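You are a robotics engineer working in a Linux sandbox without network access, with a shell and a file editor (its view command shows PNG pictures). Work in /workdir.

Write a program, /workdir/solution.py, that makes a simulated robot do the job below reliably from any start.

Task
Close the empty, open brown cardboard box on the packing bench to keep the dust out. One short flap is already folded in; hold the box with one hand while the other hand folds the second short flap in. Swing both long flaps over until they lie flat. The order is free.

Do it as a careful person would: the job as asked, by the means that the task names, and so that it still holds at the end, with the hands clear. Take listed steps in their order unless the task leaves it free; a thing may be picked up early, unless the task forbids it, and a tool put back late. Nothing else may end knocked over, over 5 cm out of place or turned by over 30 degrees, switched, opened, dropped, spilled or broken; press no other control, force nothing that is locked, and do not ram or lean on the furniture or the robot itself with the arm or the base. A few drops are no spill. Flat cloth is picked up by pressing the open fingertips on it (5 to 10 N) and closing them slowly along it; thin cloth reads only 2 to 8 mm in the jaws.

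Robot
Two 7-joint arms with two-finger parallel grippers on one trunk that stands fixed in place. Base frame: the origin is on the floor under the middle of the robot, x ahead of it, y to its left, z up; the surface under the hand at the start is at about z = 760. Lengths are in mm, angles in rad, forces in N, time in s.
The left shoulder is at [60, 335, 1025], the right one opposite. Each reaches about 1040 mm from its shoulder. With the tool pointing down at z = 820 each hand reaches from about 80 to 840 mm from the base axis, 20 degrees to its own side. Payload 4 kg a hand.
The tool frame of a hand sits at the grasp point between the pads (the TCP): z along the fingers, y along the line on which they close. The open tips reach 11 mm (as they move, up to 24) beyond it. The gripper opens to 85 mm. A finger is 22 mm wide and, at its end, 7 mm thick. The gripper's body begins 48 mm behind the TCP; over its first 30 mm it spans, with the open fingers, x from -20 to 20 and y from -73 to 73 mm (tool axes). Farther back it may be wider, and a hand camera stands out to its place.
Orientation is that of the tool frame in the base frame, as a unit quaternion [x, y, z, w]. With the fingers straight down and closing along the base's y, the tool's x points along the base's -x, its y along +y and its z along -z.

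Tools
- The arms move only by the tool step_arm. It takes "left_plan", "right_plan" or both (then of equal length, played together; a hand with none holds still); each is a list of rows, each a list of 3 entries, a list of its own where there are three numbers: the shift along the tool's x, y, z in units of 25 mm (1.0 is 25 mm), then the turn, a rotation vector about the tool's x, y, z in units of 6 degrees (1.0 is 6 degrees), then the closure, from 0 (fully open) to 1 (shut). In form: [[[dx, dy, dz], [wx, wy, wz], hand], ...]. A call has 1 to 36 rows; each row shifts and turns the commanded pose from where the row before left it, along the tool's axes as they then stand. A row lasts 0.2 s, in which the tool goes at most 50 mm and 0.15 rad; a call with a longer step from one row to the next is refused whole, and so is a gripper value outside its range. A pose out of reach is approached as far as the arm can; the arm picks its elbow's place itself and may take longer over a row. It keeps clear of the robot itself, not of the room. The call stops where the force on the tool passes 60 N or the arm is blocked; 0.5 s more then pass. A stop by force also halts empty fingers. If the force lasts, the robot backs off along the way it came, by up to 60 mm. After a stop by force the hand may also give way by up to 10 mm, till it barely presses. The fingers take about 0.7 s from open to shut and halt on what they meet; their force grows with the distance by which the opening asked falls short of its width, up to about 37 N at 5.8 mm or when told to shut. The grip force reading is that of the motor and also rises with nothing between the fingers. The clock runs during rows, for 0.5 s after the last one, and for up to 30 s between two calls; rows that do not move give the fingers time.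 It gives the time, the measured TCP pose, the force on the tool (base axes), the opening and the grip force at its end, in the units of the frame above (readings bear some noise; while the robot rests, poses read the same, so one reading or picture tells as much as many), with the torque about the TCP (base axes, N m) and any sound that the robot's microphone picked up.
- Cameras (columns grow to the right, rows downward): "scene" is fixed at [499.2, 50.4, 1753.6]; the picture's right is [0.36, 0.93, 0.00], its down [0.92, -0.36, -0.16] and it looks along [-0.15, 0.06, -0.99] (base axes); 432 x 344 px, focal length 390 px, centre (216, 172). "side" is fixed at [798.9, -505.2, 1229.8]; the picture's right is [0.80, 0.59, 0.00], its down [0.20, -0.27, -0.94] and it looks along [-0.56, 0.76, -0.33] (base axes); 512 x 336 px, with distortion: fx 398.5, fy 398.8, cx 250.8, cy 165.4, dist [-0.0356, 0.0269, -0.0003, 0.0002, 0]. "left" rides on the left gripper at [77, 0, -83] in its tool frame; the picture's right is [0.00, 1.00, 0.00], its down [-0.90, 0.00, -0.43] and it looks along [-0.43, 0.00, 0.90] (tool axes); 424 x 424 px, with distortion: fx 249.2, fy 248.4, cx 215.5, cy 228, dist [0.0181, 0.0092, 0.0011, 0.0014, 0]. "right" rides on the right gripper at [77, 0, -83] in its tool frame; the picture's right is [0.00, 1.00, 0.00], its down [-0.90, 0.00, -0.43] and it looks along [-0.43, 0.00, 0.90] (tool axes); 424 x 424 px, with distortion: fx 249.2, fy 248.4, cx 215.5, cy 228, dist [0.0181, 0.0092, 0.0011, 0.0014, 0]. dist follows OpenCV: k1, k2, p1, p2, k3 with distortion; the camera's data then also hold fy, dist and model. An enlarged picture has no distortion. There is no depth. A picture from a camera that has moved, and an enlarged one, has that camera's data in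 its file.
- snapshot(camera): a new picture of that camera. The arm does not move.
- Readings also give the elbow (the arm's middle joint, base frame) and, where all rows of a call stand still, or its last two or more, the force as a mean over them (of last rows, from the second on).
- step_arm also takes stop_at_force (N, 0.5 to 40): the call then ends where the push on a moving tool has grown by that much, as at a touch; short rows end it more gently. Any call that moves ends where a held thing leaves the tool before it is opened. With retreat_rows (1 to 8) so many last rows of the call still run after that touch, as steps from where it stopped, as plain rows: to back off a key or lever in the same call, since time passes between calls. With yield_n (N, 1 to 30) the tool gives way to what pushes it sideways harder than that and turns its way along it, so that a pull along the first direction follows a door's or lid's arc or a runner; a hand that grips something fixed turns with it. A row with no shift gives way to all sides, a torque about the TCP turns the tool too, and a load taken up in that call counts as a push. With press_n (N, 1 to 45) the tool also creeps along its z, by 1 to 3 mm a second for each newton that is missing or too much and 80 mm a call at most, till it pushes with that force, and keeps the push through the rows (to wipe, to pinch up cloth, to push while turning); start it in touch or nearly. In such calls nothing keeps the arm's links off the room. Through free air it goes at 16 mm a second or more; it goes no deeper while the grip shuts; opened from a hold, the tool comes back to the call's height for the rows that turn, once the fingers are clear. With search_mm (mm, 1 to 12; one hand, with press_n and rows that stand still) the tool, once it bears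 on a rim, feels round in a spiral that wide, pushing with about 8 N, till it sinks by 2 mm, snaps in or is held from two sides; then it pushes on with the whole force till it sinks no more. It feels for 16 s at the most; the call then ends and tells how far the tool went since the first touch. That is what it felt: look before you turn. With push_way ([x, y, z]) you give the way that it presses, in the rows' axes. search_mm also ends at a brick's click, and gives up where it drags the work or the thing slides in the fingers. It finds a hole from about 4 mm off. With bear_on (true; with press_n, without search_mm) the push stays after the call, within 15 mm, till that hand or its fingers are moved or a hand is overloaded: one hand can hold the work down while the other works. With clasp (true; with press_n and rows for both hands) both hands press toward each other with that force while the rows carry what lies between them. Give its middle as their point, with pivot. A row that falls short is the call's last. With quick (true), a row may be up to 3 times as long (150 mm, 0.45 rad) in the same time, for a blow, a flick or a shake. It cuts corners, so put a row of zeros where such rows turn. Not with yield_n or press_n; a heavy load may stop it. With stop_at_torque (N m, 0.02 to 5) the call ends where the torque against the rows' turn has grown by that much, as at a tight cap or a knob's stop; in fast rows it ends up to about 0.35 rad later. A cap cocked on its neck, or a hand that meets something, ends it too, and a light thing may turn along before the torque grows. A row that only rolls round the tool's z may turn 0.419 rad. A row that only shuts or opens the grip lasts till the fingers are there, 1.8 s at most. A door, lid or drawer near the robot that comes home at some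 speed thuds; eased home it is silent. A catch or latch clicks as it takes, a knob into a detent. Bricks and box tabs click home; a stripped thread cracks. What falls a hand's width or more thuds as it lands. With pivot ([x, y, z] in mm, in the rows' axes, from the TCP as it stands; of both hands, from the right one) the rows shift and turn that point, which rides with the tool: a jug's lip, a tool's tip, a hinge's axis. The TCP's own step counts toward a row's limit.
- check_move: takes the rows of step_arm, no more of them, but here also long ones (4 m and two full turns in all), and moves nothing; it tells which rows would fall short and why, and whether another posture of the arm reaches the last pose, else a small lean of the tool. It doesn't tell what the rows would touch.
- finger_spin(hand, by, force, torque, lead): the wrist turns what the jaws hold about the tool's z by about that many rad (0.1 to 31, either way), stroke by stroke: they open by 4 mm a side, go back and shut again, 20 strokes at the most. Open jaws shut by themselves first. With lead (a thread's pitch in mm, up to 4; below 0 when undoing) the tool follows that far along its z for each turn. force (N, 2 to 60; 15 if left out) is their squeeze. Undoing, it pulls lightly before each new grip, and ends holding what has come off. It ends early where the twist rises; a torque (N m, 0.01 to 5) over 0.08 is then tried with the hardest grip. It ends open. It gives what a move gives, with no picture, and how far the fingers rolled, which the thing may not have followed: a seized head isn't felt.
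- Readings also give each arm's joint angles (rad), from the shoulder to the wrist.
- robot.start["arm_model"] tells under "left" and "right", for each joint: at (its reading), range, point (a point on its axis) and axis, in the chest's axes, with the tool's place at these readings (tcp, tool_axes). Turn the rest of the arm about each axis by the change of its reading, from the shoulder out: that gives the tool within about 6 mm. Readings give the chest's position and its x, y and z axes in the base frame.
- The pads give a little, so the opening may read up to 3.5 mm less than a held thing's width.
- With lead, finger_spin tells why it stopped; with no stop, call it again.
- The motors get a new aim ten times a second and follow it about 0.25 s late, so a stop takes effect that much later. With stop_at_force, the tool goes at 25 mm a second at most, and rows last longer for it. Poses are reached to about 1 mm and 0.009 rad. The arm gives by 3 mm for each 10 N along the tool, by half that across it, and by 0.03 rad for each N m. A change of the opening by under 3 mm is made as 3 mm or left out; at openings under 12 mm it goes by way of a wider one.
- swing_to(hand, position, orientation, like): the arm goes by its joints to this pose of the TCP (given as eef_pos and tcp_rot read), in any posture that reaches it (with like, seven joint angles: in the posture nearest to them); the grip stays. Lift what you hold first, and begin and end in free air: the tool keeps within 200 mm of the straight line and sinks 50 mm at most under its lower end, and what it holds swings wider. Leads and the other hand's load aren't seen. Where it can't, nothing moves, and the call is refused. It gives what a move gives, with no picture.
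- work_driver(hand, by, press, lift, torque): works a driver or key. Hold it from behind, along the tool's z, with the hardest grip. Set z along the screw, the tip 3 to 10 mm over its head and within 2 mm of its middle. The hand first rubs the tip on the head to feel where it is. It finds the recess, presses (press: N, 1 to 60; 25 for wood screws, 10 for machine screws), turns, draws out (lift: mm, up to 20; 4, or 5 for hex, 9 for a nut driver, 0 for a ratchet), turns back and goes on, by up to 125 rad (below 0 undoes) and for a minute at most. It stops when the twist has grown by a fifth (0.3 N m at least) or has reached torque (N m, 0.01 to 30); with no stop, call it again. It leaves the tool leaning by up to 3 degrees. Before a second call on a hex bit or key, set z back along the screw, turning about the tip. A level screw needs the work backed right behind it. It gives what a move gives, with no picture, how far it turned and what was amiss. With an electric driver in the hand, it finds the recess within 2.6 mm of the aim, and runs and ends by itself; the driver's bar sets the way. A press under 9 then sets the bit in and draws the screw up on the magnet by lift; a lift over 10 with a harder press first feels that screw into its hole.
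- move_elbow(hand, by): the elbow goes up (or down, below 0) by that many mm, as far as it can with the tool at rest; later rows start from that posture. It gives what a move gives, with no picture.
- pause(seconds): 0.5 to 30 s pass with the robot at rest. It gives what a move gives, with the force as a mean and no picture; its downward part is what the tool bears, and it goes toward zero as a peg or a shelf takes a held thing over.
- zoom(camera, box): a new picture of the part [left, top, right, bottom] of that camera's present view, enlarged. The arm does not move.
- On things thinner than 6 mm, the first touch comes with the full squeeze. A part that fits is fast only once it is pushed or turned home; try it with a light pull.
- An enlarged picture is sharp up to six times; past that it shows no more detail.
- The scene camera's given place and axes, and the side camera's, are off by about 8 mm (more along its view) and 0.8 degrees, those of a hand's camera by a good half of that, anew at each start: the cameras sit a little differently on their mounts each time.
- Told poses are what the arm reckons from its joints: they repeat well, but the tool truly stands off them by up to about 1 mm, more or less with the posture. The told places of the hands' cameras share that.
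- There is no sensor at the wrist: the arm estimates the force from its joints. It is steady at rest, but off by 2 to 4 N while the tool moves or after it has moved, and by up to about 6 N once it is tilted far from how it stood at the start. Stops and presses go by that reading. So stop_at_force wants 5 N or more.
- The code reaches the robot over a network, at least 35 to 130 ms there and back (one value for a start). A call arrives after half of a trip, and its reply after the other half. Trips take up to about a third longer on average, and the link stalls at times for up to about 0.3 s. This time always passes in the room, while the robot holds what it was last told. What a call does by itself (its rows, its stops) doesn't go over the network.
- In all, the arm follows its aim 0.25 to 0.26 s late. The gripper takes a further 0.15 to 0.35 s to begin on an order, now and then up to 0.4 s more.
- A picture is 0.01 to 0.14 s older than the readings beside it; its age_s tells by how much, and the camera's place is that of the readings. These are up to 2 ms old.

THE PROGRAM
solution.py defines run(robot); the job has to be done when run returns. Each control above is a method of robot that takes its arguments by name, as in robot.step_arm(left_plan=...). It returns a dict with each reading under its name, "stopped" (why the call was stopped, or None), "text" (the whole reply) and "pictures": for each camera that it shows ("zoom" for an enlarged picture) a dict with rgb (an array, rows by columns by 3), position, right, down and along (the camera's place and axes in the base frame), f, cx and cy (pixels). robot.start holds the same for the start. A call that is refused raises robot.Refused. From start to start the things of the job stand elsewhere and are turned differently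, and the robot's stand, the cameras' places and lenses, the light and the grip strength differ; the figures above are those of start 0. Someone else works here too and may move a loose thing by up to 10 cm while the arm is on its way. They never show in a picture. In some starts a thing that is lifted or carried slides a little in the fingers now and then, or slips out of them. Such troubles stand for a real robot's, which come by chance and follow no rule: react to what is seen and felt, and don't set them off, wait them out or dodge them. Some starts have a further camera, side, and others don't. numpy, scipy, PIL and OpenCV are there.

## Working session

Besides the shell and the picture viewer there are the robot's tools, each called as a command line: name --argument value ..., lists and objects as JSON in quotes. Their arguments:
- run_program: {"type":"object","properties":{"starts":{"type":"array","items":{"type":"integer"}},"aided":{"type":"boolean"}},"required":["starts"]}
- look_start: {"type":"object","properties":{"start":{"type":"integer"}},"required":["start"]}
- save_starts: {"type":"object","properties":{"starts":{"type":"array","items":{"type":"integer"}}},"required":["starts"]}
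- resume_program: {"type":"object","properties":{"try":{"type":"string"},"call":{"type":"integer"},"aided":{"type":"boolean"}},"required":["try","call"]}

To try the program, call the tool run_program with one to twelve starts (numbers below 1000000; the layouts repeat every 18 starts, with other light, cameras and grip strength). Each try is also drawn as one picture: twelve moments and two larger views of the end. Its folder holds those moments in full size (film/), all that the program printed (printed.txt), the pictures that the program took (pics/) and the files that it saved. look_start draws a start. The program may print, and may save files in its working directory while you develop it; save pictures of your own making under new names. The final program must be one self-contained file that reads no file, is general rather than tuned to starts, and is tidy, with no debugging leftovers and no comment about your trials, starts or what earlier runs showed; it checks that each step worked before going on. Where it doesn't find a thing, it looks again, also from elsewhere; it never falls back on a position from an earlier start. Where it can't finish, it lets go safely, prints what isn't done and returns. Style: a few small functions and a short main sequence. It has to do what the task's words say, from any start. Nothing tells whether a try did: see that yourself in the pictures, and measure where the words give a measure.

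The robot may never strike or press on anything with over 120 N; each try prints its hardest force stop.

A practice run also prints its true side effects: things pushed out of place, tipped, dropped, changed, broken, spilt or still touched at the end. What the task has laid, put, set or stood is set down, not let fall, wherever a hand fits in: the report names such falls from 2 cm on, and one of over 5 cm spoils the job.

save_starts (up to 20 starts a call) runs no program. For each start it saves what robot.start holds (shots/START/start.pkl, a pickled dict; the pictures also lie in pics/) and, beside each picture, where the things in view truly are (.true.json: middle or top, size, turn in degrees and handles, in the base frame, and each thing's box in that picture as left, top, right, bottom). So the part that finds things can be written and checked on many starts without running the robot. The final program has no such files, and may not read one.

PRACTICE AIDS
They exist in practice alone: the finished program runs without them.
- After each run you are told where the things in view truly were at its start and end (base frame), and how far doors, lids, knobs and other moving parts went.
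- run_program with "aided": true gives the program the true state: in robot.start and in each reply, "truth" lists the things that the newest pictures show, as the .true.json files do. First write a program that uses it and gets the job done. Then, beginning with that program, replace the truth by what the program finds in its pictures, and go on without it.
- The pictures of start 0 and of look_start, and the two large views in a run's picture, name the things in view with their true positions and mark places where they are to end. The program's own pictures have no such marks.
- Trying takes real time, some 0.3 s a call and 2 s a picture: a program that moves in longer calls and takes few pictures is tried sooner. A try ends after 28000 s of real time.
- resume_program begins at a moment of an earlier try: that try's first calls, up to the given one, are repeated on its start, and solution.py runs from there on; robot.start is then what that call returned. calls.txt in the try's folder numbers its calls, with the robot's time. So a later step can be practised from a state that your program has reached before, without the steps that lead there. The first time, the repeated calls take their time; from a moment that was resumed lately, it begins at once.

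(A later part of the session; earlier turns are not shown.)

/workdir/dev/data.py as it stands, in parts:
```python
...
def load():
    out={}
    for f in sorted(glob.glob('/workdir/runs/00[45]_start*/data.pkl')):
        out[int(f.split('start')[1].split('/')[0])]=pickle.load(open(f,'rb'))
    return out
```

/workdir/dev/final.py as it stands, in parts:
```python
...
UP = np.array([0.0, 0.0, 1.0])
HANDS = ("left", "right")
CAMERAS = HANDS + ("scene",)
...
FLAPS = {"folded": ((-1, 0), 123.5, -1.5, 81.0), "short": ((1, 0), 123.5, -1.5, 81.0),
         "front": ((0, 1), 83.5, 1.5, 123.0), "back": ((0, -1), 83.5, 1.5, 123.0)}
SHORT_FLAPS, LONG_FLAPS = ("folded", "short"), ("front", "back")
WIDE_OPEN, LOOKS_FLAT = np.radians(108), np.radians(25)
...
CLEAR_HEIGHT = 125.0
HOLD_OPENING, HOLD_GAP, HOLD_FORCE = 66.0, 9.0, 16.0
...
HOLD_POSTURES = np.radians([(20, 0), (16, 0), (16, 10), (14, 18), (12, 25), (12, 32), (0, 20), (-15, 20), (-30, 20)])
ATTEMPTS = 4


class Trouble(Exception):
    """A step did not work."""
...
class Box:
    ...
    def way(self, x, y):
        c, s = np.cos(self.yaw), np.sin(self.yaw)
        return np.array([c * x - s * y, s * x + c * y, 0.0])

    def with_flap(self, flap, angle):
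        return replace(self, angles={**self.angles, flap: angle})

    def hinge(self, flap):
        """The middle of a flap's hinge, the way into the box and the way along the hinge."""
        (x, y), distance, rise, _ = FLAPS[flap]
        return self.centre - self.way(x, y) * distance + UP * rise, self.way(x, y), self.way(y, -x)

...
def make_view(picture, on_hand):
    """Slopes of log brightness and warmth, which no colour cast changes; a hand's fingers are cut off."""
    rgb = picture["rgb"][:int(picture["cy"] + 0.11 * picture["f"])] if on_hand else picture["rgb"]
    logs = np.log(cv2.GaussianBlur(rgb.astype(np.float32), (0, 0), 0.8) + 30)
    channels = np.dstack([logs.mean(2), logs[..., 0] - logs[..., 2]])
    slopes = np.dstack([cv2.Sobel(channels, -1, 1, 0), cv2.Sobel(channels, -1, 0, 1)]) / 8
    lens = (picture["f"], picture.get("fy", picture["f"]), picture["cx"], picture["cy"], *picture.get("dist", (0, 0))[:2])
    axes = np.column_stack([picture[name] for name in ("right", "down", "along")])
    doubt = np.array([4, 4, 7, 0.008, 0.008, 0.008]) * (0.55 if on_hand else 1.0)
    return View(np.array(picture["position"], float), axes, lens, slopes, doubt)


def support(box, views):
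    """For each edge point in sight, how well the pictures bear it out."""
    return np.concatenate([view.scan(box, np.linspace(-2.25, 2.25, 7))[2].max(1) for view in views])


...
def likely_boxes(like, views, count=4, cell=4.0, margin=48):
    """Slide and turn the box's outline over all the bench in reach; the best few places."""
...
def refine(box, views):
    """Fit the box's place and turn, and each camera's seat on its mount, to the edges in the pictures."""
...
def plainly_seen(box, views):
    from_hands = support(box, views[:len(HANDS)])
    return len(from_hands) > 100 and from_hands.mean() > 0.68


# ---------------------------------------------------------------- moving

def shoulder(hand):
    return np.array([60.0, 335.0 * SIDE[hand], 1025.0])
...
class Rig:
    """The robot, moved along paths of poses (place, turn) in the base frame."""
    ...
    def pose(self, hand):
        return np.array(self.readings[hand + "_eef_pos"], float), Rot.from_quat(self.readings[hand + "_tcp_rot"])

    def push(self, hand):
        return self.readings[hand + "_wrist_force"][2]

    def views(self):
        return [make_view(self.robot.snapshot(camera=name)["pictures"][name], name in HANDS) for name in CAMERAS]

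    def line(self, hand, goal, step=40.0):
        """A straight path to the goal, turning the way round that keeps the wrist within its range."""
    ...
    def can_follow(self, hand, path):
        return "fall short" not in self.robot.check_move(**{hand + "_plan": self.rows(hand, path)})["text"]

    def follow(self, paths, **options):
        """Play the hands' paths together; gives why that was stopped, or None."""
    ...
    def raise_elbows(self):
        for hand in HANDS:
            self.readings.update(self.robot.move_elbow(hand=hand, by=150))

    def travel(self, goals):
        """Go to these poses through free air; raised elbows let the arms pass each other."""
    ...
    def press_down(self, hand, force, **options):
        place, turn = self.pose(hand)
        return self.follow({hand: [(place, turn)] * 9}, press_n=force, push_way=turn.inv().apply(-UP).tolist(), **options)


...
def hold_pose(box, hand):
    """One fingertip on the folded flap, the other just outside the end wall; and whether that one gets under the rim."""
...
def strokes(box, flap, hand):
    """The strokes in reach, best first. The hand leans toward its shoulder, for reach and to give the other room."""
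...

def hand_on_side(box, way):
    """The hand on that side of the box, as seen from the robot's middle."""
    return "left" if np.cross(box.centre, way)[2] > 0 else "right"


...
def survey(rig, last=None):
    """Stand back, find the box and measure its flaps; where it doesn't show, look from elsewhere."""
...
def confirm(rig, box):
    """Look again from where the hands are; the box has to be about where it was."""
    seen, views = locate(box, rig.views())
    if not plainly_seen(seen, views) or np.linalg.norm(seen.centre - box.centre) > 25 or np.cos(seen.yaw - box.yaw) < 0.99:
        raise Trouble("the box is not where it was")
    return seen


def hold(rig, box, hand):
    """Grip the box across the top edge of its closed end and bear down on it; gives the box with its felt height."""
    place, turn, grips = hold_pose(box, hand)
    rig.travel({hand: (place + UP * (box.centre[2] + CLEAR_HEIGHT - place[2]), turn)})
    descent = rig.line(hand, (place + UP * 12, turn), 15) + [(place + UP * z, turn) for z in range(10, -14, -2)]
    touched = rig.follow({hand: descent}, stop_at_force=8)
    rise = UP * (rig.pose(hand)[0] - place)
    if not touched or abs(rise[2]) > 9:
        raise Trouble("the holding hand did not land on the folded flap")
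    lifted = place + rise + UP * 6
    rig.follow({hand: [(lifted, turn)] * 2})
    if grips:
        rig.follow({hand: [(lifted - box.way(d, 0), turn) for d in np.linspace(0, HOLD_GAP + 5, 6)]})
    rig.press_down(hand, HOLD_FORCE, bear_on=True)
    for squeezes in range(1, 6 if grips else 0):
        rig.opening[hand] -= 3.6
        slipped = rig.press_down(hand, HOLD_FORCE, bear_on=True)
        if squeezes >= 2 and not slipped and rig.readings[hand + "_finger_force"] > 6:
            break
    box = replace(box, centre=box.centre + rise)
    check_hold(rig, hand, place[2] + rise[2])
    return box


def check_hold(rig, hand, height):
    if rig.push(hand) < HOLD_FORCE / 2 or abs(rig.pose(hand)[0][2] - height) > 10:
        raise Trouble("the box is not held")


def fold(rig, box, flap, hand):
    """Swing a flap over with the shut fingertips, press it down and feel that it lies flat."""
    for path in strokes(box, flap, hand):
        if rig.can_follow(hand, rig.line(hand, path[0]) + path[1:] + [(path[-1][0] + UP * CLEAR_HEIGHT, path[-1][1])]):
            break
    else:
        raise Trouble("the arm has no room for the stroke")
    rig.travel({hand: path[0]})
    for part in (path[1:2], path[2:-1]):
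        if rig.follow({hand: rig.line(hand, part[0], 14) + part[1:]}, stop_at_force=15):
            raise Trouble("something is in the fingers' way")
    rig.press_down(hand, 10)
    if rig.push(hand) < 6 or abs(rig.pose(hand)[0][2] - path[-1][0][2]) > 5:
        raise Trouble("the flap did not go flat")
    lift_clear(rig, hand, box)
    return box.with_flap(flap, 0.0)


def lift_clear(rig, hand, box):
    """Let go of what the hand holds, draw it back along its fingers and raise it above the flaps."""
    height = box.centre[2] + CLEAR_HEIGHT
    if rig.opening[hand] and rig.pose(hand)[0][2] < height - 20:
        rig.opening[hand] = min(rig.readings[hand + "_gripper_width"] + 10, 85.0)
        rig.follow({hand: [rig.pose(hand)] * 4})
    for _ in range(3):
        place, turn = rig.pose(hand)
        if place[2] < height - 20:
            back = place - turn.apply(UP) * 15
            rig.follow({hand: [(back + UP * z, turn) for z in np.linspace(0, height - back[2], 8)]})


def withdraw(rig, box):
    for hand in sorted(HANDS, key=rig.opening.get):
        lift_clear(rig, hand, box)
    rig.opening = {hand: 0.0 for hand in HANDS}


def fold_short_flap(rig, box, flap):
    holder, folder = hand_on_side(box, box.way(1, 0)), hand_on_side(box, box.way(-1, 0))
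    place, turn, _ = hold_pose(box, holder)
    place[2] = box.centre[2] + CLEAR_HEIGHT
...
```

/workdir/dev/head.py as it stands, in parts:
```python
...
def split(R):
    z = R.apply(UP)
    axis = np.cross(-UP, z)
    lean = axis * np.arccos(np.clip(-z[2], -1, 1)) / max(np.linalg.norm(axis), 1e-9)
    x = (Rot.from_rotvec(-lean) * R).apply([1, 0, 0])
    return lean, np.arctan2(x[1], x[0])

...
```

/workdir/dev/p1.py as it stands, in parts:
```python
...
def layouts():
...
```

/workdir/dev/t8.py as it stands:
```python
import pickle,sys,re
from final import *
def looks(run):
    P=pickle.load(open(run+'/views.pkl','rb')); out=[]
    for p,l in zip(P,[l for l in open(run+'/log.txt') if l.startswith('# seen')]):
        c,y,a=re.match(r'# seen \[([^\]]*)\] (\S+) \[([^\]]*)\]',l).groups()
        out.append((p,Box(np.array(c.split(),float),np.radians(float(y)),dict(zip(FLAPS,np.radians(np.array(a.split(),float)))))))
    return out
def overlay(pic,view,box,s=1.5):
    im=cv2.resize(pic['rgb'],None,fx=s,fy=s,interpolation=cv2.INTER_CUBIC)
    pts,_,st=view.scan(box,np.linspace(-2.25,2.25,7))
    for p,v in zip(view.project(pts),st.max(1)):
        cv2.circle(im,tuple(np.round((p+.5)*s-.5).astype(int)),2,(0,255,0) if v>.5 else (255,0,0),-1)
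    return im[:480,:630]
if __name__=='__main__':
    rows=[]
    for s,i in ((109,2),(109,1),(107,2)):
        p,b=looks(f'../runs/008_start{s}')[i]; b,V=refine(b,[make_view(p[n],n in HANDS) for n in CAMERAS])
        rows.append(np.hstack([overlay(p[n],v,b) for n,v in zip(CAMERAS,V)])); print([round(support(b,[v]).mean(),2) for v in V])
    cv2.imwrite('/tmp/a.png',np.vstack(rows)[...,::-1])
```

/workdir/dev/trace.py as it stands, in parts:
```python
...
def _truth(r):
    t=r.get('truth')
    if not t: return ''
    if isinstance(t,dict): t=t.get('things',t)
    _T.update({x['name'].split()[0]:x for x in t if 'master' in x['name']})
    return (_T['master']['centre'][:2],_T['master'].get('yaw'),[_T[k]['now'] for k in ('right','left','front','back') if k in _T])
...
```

View /tmp/a.png

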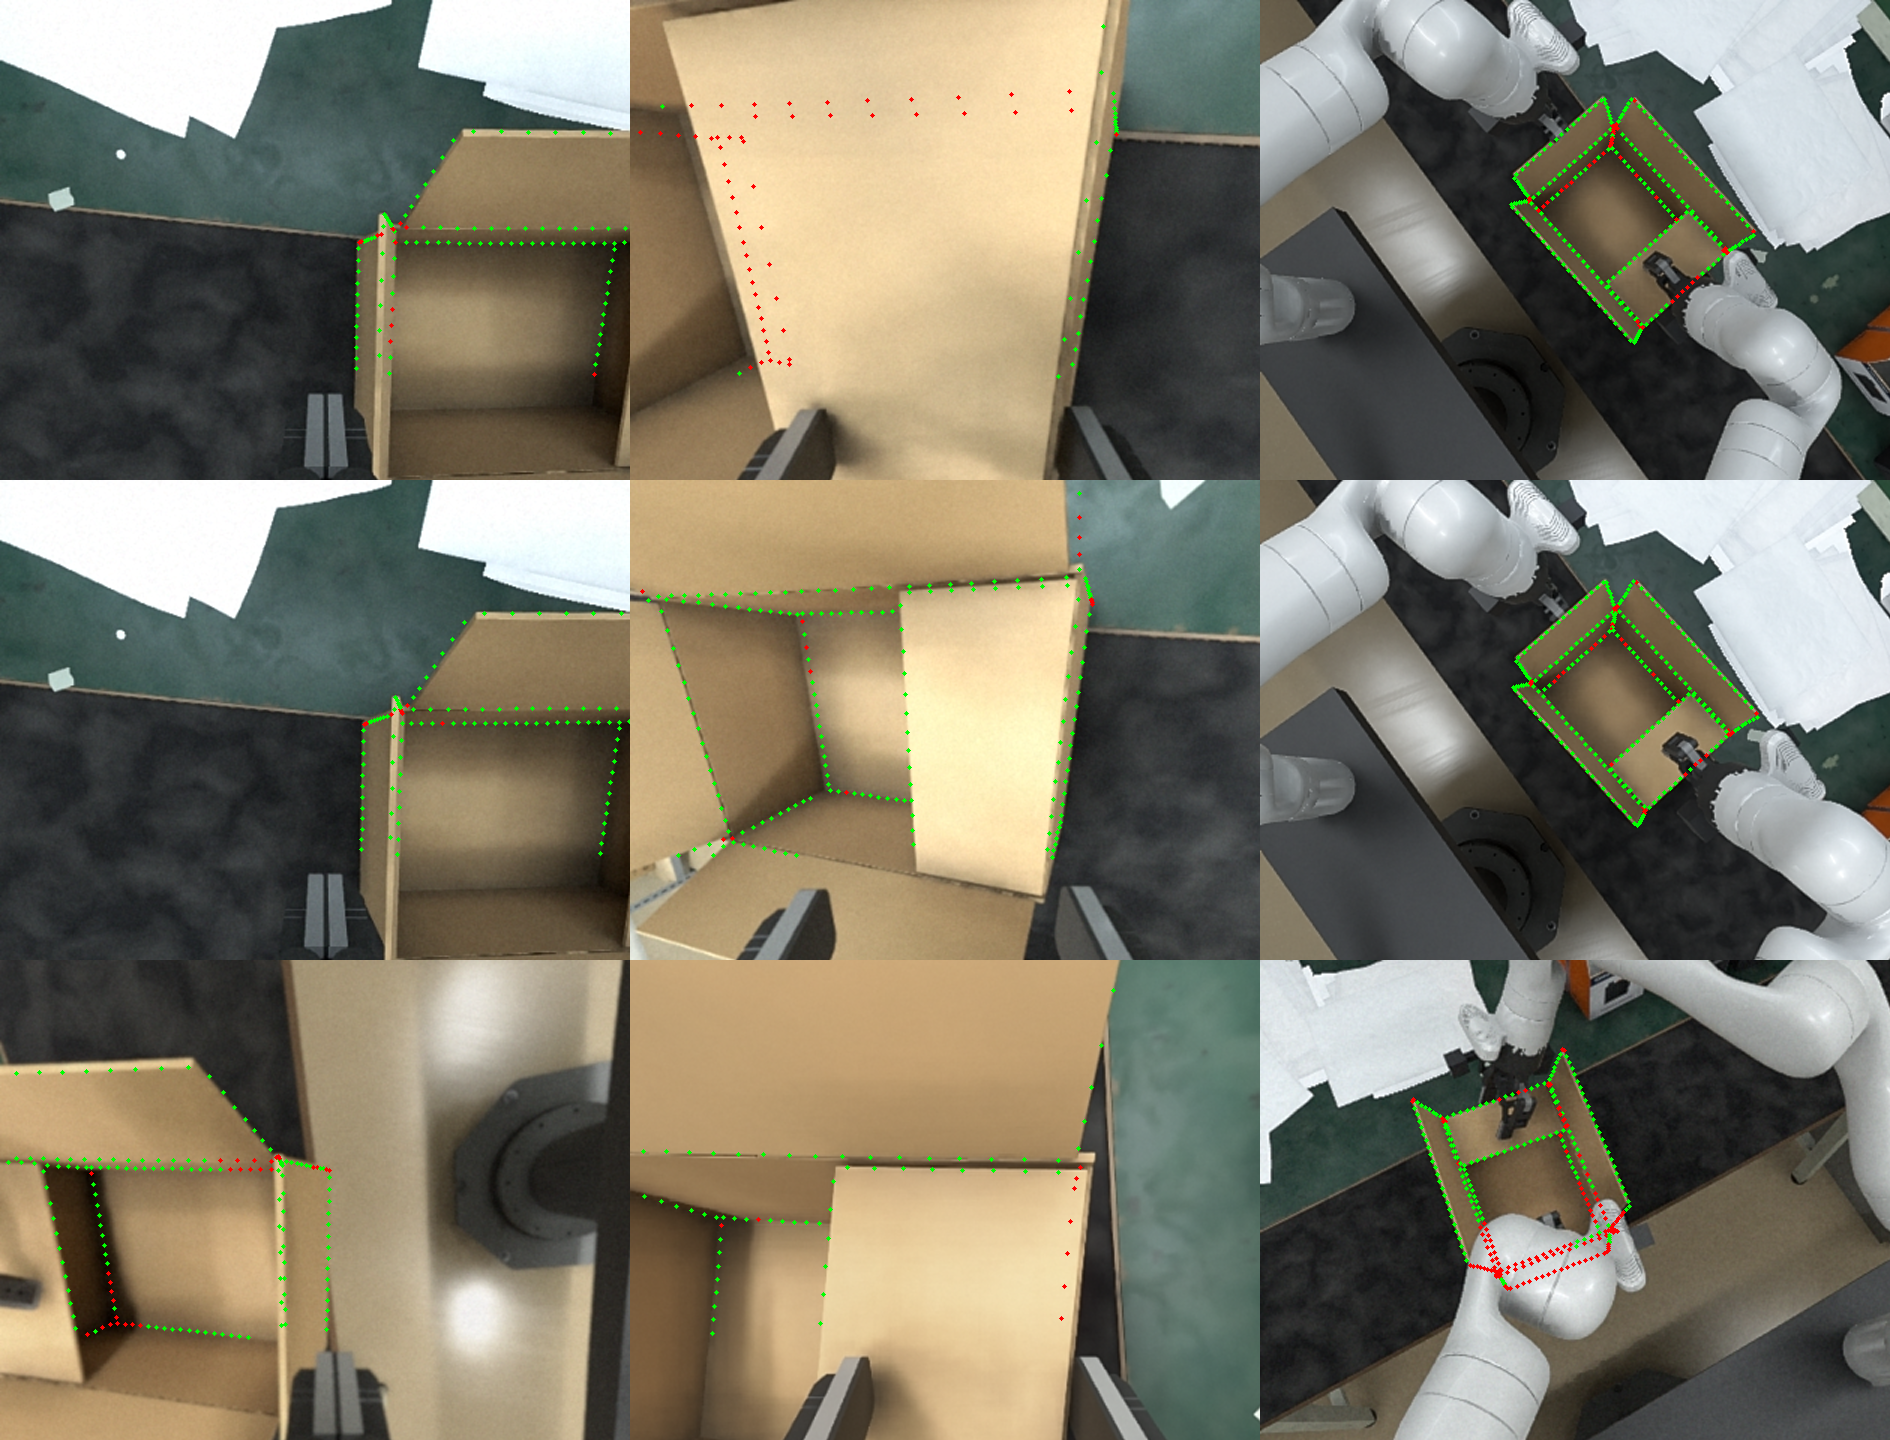

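```bash
cd /workdir/dev; cat > t9.py <<'EOF'
from t8 import *
p,b=looks('../runs/008_start109')[2]
V0=[make_view(p[n],n in HANDS) for n in CAMERAS]
b2,V=refine(b,V0)
for v0,v in zip(V0,V): print(np.round((v.eye-v0.eye)@v0.axes,1),np.round(np.degrees(Rot.from_matrix(v0.axes.T@v.axes).as_rotvec()),2))
t=replace(b,centre=np.array([525,134,886.5]))
cv2.imwrite('/tmp/a.png',np.hstack([overlay(p['right'],V0[1],t),overlay(p['right'],V[1],b2)])[...,::-1])
import glob
worst=[]
for run in sorted(glob.glob('../runs/00[78]_*')):
    row=[]
    for p,b in looks(run):
        V0=[make_view(p[n],n in HANDS) for n in CAMERAS]; _,V=refine(b,V0)
        row.append(round(max(np.linalg.norm(v.eye-v0.eye) for v0,v in zip(V0[:2],V[:2]))))
    print(run,row)
EOF
python t9.py
```

```text
[1.3 0.4 2.9] [-0.17  0.06  0.05]
[-1.7 -0.6  0.9] [ 0.02 -0.12 -0.02]
[1.4 0.8 1.8] [-0.03  0.25 -0.12]
../runs/007_start16 [8, 7, 8, 9, 8, 9, 4, 7]
../runs/007_start23 [5, 4, 3, 4, 6, 4, 4, 4]
../runs/007_start31 [5, 7, 4, 8, 9, 8, 7, 9]
../runs/007_start33 [9, 7, 7, 5, 4, 5, 5, 5]
../runs/008_start100 [2, 4, 4, 3, 3, 4, 4, 4]
../runs/008_start101 [5, 5, 3, 4, 4, 4, 5, 3]
../runs/008_start102 [9, 9, 6, 9, 12, 11, 10, 11]
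../runs/008_start103 [3, 3, 3, 6, 6, 5, 3, 6]
../runs/008_start104 [3, 3, 3, 4, 4, 5, 5, 5]
../runs/008_start105 [7, 11, 6, 8, 9, 9, 6, 8]
../runs/008_start106 [4, 6, 4, 4, 4, 4, 4, 2]
../runs/008_start107 [8, 5, 5, 10, 9, 10, 6, 9]
../runs/008_start108 [2, 5, 6, 1, 3, 3, 4, 5]
../runs/008_start109 [11, 16, 3, 13, 13, 14, 14, 13]
../runs/008_start110 [8, 5, 5, 8, 8, 9, 7, 9]
../runs/008_start111 [9, 8, 4, 7, 6, 7, 7, 6]
```

View /tmp/a.png

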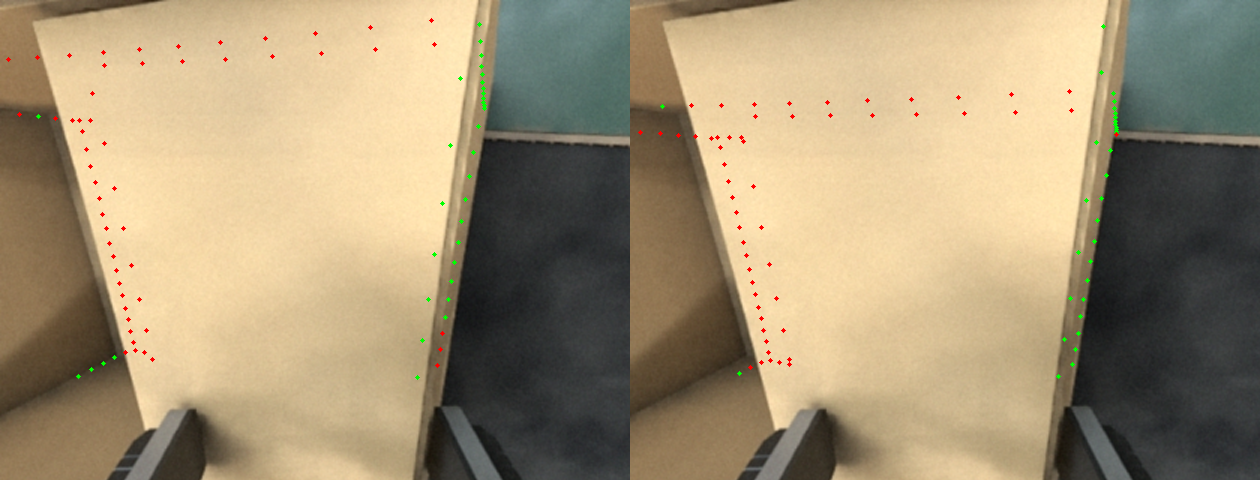

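```bash
cd /workdir/dev; cat > t10.py <<'EOF'
from t8 import *
import glob, final, data
from p1 import layouts
LAY=layouts(); cases=[]
for run in sorted(glob.glob('../runs/00[78]_*')):
    c,y=LAY[int(run.split('start')[1])%18]; L=looks(run)
    cases.append([(L[i][0],Box(c,y,{f:0. if f=='folded' else WIDE_OPEN for f in FLAPS})) for i in (0,1)])
for k,v in data.load().items():
    cases.append([(d['views'],Box(d['box'][0],d['box'][1],{f:0. if f=='folded' else WIDE_OPEN for f in FLAPS})) for d in v[:2]])
for hand,scene in [((2.2,3.85,.0044),(4,7,.008)),((2.2,7,.0044),(4,12,.008)),((3,8,.0044),(5.5,14,.008)),((2.2,10,.0044),(4,18,.008)),((3,8,.006),(5.5,14,.011)),((1.6,8,.0044),(3,14,.008))]:
    E=[];N=[]
    for pair in cases:
        e=[]
        for p,t in pair:
            V0=[replace(make_view(p[n],n in HANDS),mount_doubt=np.array((hand if n in HANDS else scene))[[0,0,1,2,2,2]]) for n in CAMERAS]
            b,V=refine(replace(t,centre=t.centre+[3,-3,0]),V0); d=b.centre-t.centre
            e+=[d@t.way(1,0),d@t.way(0,1)]; 
        N.append(np.concatenate([(v.eye-v0.eye)@v0.axes for v,v0 in zip(V,V0)])); E.append(e)
    E=np.array(E); print(hand,scene,'rms',np.round(np.sqrt((E**2).mean(0)),1),'max',np.round(np.abs(E).max(0),1),'mean',np.round(E.mean(0),1),'seat',np.round(np.std(N,0),1))
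EOF
python t10.py
```

```text
(2.2, 3.85, 0.0044) (4, 7, 0.008) rms [2.7 3.3 1.8 2.5] max [7.9 9.2 3.7 6. ] mean [ 0.5 -0.4  0.2 -1.1] seat [1.2 1.4 3.4 1.3 1.6 5.  2.2 1.9 6.7]
(2.2, 7, 0.0044) (4, 12, 0.008) rms [2.8 3.2 1.9 2.5] max [ 7.6 10.1  3.6  5.7] mean [ 0.5 -0.7  0.1 -1.2] seat [1.2 1.5 4.3 1.3 1.5 6.3 2.1 1.9 8.7]
(3, 8, 0.0044) (5.5, 14, 0.008) rms [2.8 3.2 1.9 2.4] max [ 7.6 10.1  4.3  5.6] mean [ 0.5 -0.7  0.1 -1.1] seat [1.4 1.8 4.4 1.6 2.  6.7 3.1 2.9 9.2]
(2.2, 10, 0.0044) (4, 18, 0.008) rms [2.8 3.2 1.9 2.5] max [ 7.5 10.4  3.5  5.9] mean [ 0.5 -0.8  0.  -1.2] seat [1.2 1.5 4.5 1.3 1.5 6.9 2.1 1.9 9.6]
(3, 8, 0.006) (5.5, 14, 0.011) rms [3.1 3.1 2.  2.4] max [7.5 9.7 4.7 5.5] mean [ 0.4 -0.5  0.2 -1.1] seat [1.3 1.6 4.4 1.4 1.8 6.8 2.3 2.3 9.1]
(1.6, 8, 0.0044) (3, 14, 0.008) rms [2.8 3.2 1.8 2.6] max [ 7.5 10.1  3.3  5.9] mean [ 0.6 -0.8  0.  -1.2] seat [0.9 1.1 4.5 1.  1.1 6.4 1.4 1.3 9.2]
```

```bash
cd /workdir/dev; python - <<'EOF'
s=open('final.py').read()
def rep(a,b):
    global s
    assert s.count(a)==1,(s.count(a),a)
    s=s.replace(a,b)
rep("np.array([4, 4, 7, 0.008, 0.008, 0.008])","np.array([4, 4, 12, 0.008, 0.008, 0.008])")
rep('''    from_hands = support(box, views[:len(HANDS)])
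    return len(from_hands) > 100 and from_hands.mean() > 0.68
''','''    """Two cameras have to bear the box out; the third may be blocked by an arm or be too close."""
    supports = [support(box, [view]) for view in views]
    return sum(len(points) > 40 and points.mean() > 0.67 for points in supports) >= 2
''')
rep("ATTEMPTS = 4\n","MOST_FOLDS = 9\n")
i=s.index("def hold(rig, box, hand):"); j=s.index("def fold(rig, box, flap, hand):")
s=s[:i]+'''def hold(rig, box, hand):
    """Grip the box across the top edge of its closed end and bear down on it; gives the box at its felt height."""
    place, turn, grips = hold_pose(box, hand)
    rig.travel({hand: (above(box, place), turn)})
    descent = rig.line(hand, (place + UP * 12, turn), 15) + [(place + UP * z, turn) for z in range(10, -14, -2)]
    touched = rig.follow({hand: descent}, stop_at_force=8)
    rise = rig.pose(hand)[0][2] - place[2]
    if not touched or abs(rise) > 9:
        raise Trouble("the holding hand did not land on the folded flap")
    if grips:
        grip_edge(rig, hand, place + UP * (rise + 6), turn, box.way(-1, 0))
    else:
        rig.press_down(hand, HOLD_FORCE, bear_on=True)
    check_hold(rig, hand, place[2] + rise)
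    return replace(box, centre=box.centre + UP * rise)


def grip_edge(rig, hand, lifted, turn, inward):
    """Bring the outer fingertip against the wall, bear down, and close the jaws in small steps till they bite."""
    rig.follow({hand: [(lifted, turn)] * 2})
    rig.follow({hand: [(lifted + inward * way, turn) for way in np.linspace(0, HOLD_GAP + 5, 6)]})
    rig.press_down(hand, HOLD_FORCE, bear_on=True)
    for enough in (13, 6, 6, 6, 6):
        rig.opening[hand] -= 3.6
        slipped = rig.press_down(hand, HOLD_FORCE, bear_on=True)
        if not slipped and rig.readings[hand + "_finger_force"] > enough:
            return
    raise Trouble("the jaws found no grip on the box")


def check_hold(rig, hand, height):
    if rig.push(hand) < HOLD_FORCE / 2 or abs(rig.pose(hand)[0][2] - height) > 10:
        raise Trouble("the box is not held")


'''+s[j:]
i=s.index("def fold(rig, box, flap, hand):")
s=s[:i]+'''def fold(rig, box, flap, hand):
    """Swing a flap over with the shut fingertips, press it down and feel that it lies flat."""
    for path in strokes(box, flap, hand):
        flat, turn = path[-1]
        if rig.can_follow(hand, rig.line(hand, path[0]) + path[1:] + [(above(box, flat), turn)]):
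            break
    else:
        raise Trouble("the arm has no room for the stroke")
    rig.travel({hand: path[0]})
    for part in (path[1:2], path[2:-1]):
        if rig.follow({hand: rig.line(hand, part[0], 14) + part[1:]}, stop_at_force=15):
            raise Trouble("something is in the fingers' way")
    rig.press_down(hand, 10)
    if rig.push(hand) < 6 or abs(rig.pose(hand)[0][2] - flat[2]) > 5:
        raise Trouble("the flap did not go flat")
    return box.with_flap(flap, 0.0)


def fold_short_flap(rig, box):
    holder, folder = HANDS if np.cross(box.centre, box.way(1, 0))[2] > 0 else HANDS[::-1]
    place, turn, _ = hold_pose(box, holder)
    rig.opening[holder] = HOLD_OPENING
    rig.travel({holder: (above(box, place), turn), folder: strokes(box, "short", folder)[0][0]})
    rig.raise_elbows()
    box = hold(rig, confirm(rig, box), holder)
    height = rig.pose(holder)[0][2]
    box = fold(rig, confirm(rig, box), "short", folder)
    check_hold(rig, holder, height)
    return box


def fold_long_flap(rig, box, flap):
    middle, inward, _ = box.hinge(flap)
    behind_flap = middle - inward * 400
    hand = "left" if behind_flap[1] > 0 else "right"
    rig.travel({hand: strokes(box, flap, hand)[0][0]})
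    return fold(rig, confirm(rig, box), flap, hand)


def withdraw(rig, box):
    """Raise the hands above the flaps, first back along their fingers; the holding hand lets go last."""
    for hand in sorted(HANDS, key=rig.opening.get):
        for _ in range(3):
            place, turn = rig.pose(hand)
            if place[2] > above(box, place)[2] - 20:
                break
            if rig.opening[hand]:
                rig.opening[hand] = min(rig.readings[hand + "_gripper_width"] + 10, 85.0)
                rig.follow({hand: [(place, turn)] * 4})
            back = place - turn.apply(UP) * 15
            rig.follow({hand: [(point, turn) for point in np.linspace(back, above(box, back), 8)]})
        rig.opening[hand] = 0.0


def try_flap(rig, box, flap):
    """One go at a flap, ending with the hands clear; gives the box as it then looks and whether the flap felt flat."""
    try:
        box = fold_short_flap(rig, box) if flap == "short" else fold_long_flap(rig, box, flap)
        felt_flat = True
    except (Trouble, rig.robot.Refused) as trouble:
        print(f"The {flap} flap: {trouble}.")
        felt_flat = False
    withdraw(rig, box)
    return survey(rig, box), felt_flat


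def run(robot):
    rig = Rig(robot)
    to_do = ["short", *LONG_FLAPS]
    try:
        box = survey(rig)
        to_do = order = ["short", *sorted(LONG_FLAPS, key=lambda flap: np.linalg.norm(box.hinge(flap)[0]))]
        for _ in range(MOST_FOLDS):
            box, felt_flat = try_flap(rig, box, to_do[0])
            unfelt = to_do[1:] if felt_flat else to_do
            to_do = [flap for flap in order if flap in unfelt or box.angles[flap] > LOOKS_FLAT]
            if not to_do:
                print("The box is closed.")
                return
    except (Trouble, robot.Refused) as trouble:
        print(f"Stopped: {trouble}.")
    print(f"Not done: these flaps are not known to be flat: {', '.join(to_do)}.")
'''
rep('''def hand_on_side(box, way):
    """The hand on that side of the box, as seen from the robot's middle."""
    return "left" if np.cross(box.centre, way)[2] > 0 else "right"
''','''def above(box, place):
    return np.append(place[:2], box.centre[2] + CLEAR_HEIGHT)
''')
rep('''def fold_short_flap(rig, box):
''','''def fold_short_flap(rig, box):
    """Each hand takes the end of the box that lies to its side, as seen from the robot's middle."""
''')
open('final.py','w').write(s)
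EOF
cat > t11.py <<'EOF'
from t8 import *
import glob
good=[];bad=[]
for run in sorted(glob.glob('../runs/00[78]_*')):
    row=[]
    for p,b in looks(run):
        V0=[make_view(p[n],n in HANDS) for n in CAMERAS]
        def second(fit): return sorted(round(float(s.mean()),2) if len(s)>40 else 0 for s in (support(fit[0],[v]) for v in fit[1]))[1]
        row.append(second(refine(b,V0)))
        for g in likely_boxes(b,V0):
            f=refine(g,V0)
            if np.linalg.norm(f[0].centre-b.centre)>25: bad.append(second(f))
    print(run[-12:],row)
print(np.sort(bad)[-15:],len(bad))
EOF
time python t11.py
```

```text
/007_start16 [0.86, 0.83, 0.82, 0.87, 0.89, 0.85, 0.86, 0.88]
/007_start23 [0.84, 0.84, 0.83, 0.87, 0.87, 0.86, 0.84, 0.85]
/007_start31 [0.86, 0.81, 0.76, 0.87, 0.88, 0.87, 0.86, 0.93]
/007_start33 [0.84, 0.83, 0.83, 0.86, 0.88, 0.84, 0.83, 0.89]
008_start100 [0.83, 0.81, 0.8, 0.85, 0.88, 0.85, 0.84, 0.84]
008_start101 [0.88, 0.83, 0.82, 0.87, 0.87, 0.85, 0.83, 0.88]
008_start102 [0.84, 0.85, 0.82, 0.85, 0.87, 0.83, 0.37, 0.88]
008_start103 [0.87, 0.69, 0.75, 0.84, 0.86, 0.83, 0.81, 0.87]
008_start104 [0.86, 0.84, 0.85, 0.86, 0.84, 0.82, 0.64, 0.89]
008_start105 [0.86, 0.81, 0.82, 0.89, 0.9, 0.87, 0.86, 0.87]
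008_start106 [0.85, 0.84, 0.84, 0.86, 0.86, 0.86, 0.85, 0.89]
008_start107 [0.84, 0.75, 0.76, 0.84, 0.83, 0.82, 0.81, 0.83]
008_start108 [0.85, 0.8, 0.77, 0.87, 0.86, 0.85, 0.85, 0.9]
008_start109 [0.84, 0.83, 0.81, 0.87, 0.85, 0.84, 0.55, 0.85]
008_start110 [0.86, 0.79, 0.82, 0.87, 0.87, 0.85, 0.87, 0.92]
008_start111 [0.88, 0.88, 0.75, 0.9, 0.89, 0.85, 0.86, 0.87]
[0.61 0.61 0.61 0.61 0.62 0.62 0.64 0.64 0.66 0.67 0.67 0.68 0.68 0.69
 0.69] 254
real	2m36.966s
user	2m35.946s
sys	0m0.346s
```

```bash
cd /workdir/dev; cat > t12.py <<'EOF'
from t8 import *
import glob,os,itertools
from multiprocessing import Pool
def work(run):
    good=[];bad=[]
    for i,(p,b) in enumerate(looks(run)):
        V0=[make_view(p[n],n in HANDS) for n in CAMERAS]
        S=lambda fit:[support(fit[0],[v]) for v in fit[1]]
        good.append((run[-8:],i,S(refine(b,V0))))
        for g in likely_boxes(b,V0):
            f=refine(g,V0)
            if np.linalg.norm(f[0].centre-b.centre)>25: bad.append((run[-8:],i,S(f)))
    return good,bad
if __name__=='__main__':
    if not os.path.exists('/tmp/gb.pkl'):
        R=Pool(2).map(work,sorted(glob.glob('../runs/00[78]_*')))
        pickle.dump((sum((r[0] for r in R),[]),sum((r[1] for r in R),[])),open('/tmp/gb.pkl','wb'))
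    good,bad=pickle.load(open('/tmp/gb.pkl','rb'))
    m=lambda x,n=100: round(float(np.mean(x)),2) if len(x)>n else 0
    M={'hands':lambda S:m(np.concatenate(S[:2])),'all':lambda S:m(np.concatenate(S)),'bestview':lambda S:max(m(s) for s in S),
       'pair':lambda S:max(m(np.concatenate(c),150) for c in itertools.combinations(S,2)),
       'pair200':lambda S:max(m(np.concatenate(c),200) for c in itertools.combinations(S,2))}
    for k,f in M.items(): print(k,'good lowest',sorted(f(g[2]) for g in good)[:6],'bad highest',sorted(f(g[2]) for g in bad)[-6:])
    for g in good:
        if min(m(s,40) for s in g[2])<.6 and sorted(m(s,40) for s in g[2])[1]<.72: print(g[:2],[(len(s),m(s,0)) for s in g[2]])
EOF
OMP_NUM_THREADS=1 OPENBLAS_NUM_THREADS=1 python t12.py
```

```text
hands good lowest [0.76, 0.76, 0.76, 0.77, 0.78, 0.79] bad highest [0.65, 0.65, 0.66, 0.67, 0.67, 0.68]
all good lowest [0.64, 0.65, 0.65, 0.66, 0.68, 0.68] bad highest [0.63, 0.65, 0.65, 0.65, 0.65, 0.68]
bestview good lowest [0.67, 0.75, 0.76, 0.8, 0.81, 0.81] bad highest [0.83, 0.84, 0.84, 0.84, 0.84, 0.88]
pair good lowest [0.76, 0.76, 0.76, 0.78, 0.8, 0.81] bad highest [0.69, 0.69, 0.7, 0.71, 0.73, 0.74]
pair200 good lowest [0.73, 0.76, 0.76, 0.76, 0.78, 0.8] bad highest [0.69, 0.69, 0.7, 0.71, 0.73, 0.74]
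('start102', 6) [(40, 0.91), (286, 0.82), (212, 0.37)]
('start104', 6) [(244, 0.83), (38, 0.97), (244, 0.64)]
('start109', 6) [(35, 0.93), (250, 0.83), (233, 0.55)]
```

```bash
cd /workdir/dev; python - <<'EOF'
s=open('final.py').read()
a=s.index('    """Two cameras have to bear'); b=s.index('\n\n# ---------------------------------------------------------------- moving')
s=s[:a]+'''    """Judged by the hand cameras alone, since the arms may block the scene camera's view."""
    from_hands = support(box, views[:len(HANDS)])
    return len(from_hands) > 100 and from_hands.mean() > 0.67
'''+s[b:]
open('final.py','w').write(s)
EOF
cat > faults.py <<'EOF'

# ======== dev fault injection (wrong beliefs) ========
_run=run; _survey=survey; _confirm=confirm
def run(robot):
    global survey, confirm, HOLD_POSTURES, plainly_seen
    c=_truth(robot.start); x,y=c[0]; key=(round(x),round(y))
    n={'s':0,'c':0}; S={}; C={}
    if key==(525,129): S={1:(60,-70),3:(-80,30)}; name='survey wrong'
    if key==(502,-6): C={1:(-45,0)}; name='hold lands outside/in'
    if key==(537,-83): C={1:(10,70)}; name='hold lands on long flap'
    if key==(459,106): C={2:(35,0),5:(0,0)}; name='short stroke comes down on the flap'
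    if key==(414,-44): C={3:(0,70),4:(0,0),5:(0,-70)}; name='long stroke wrong'
    if key==(538,22): HOLD_POSTURES=HOLD_POSTURES[-2:]; name='press only'
    if key==(479,91): plainly_seen=lambda *a: False; name='never seen'
    print('SCENARIO',name)
    def survey(rig,last=None):
        n['s']+=1; b=_survey(rig,last); d=S.get(n['s']); return replace(b,centre=b.centre+b.way(*d)) if d else b
    def confirm(rig,box):
        n['c']+=1; b=_confirm(rig,box); d=C.get(n['c']); return replace(b,centre=b.centre+b.way(*d)) if d else b
    _run(robot)
EOF
cat final.py trace.py faults.py > ../solution.py; python -c "import ast;ast.parse(open('../solution.py').read())"
```

```text
(no output)
```

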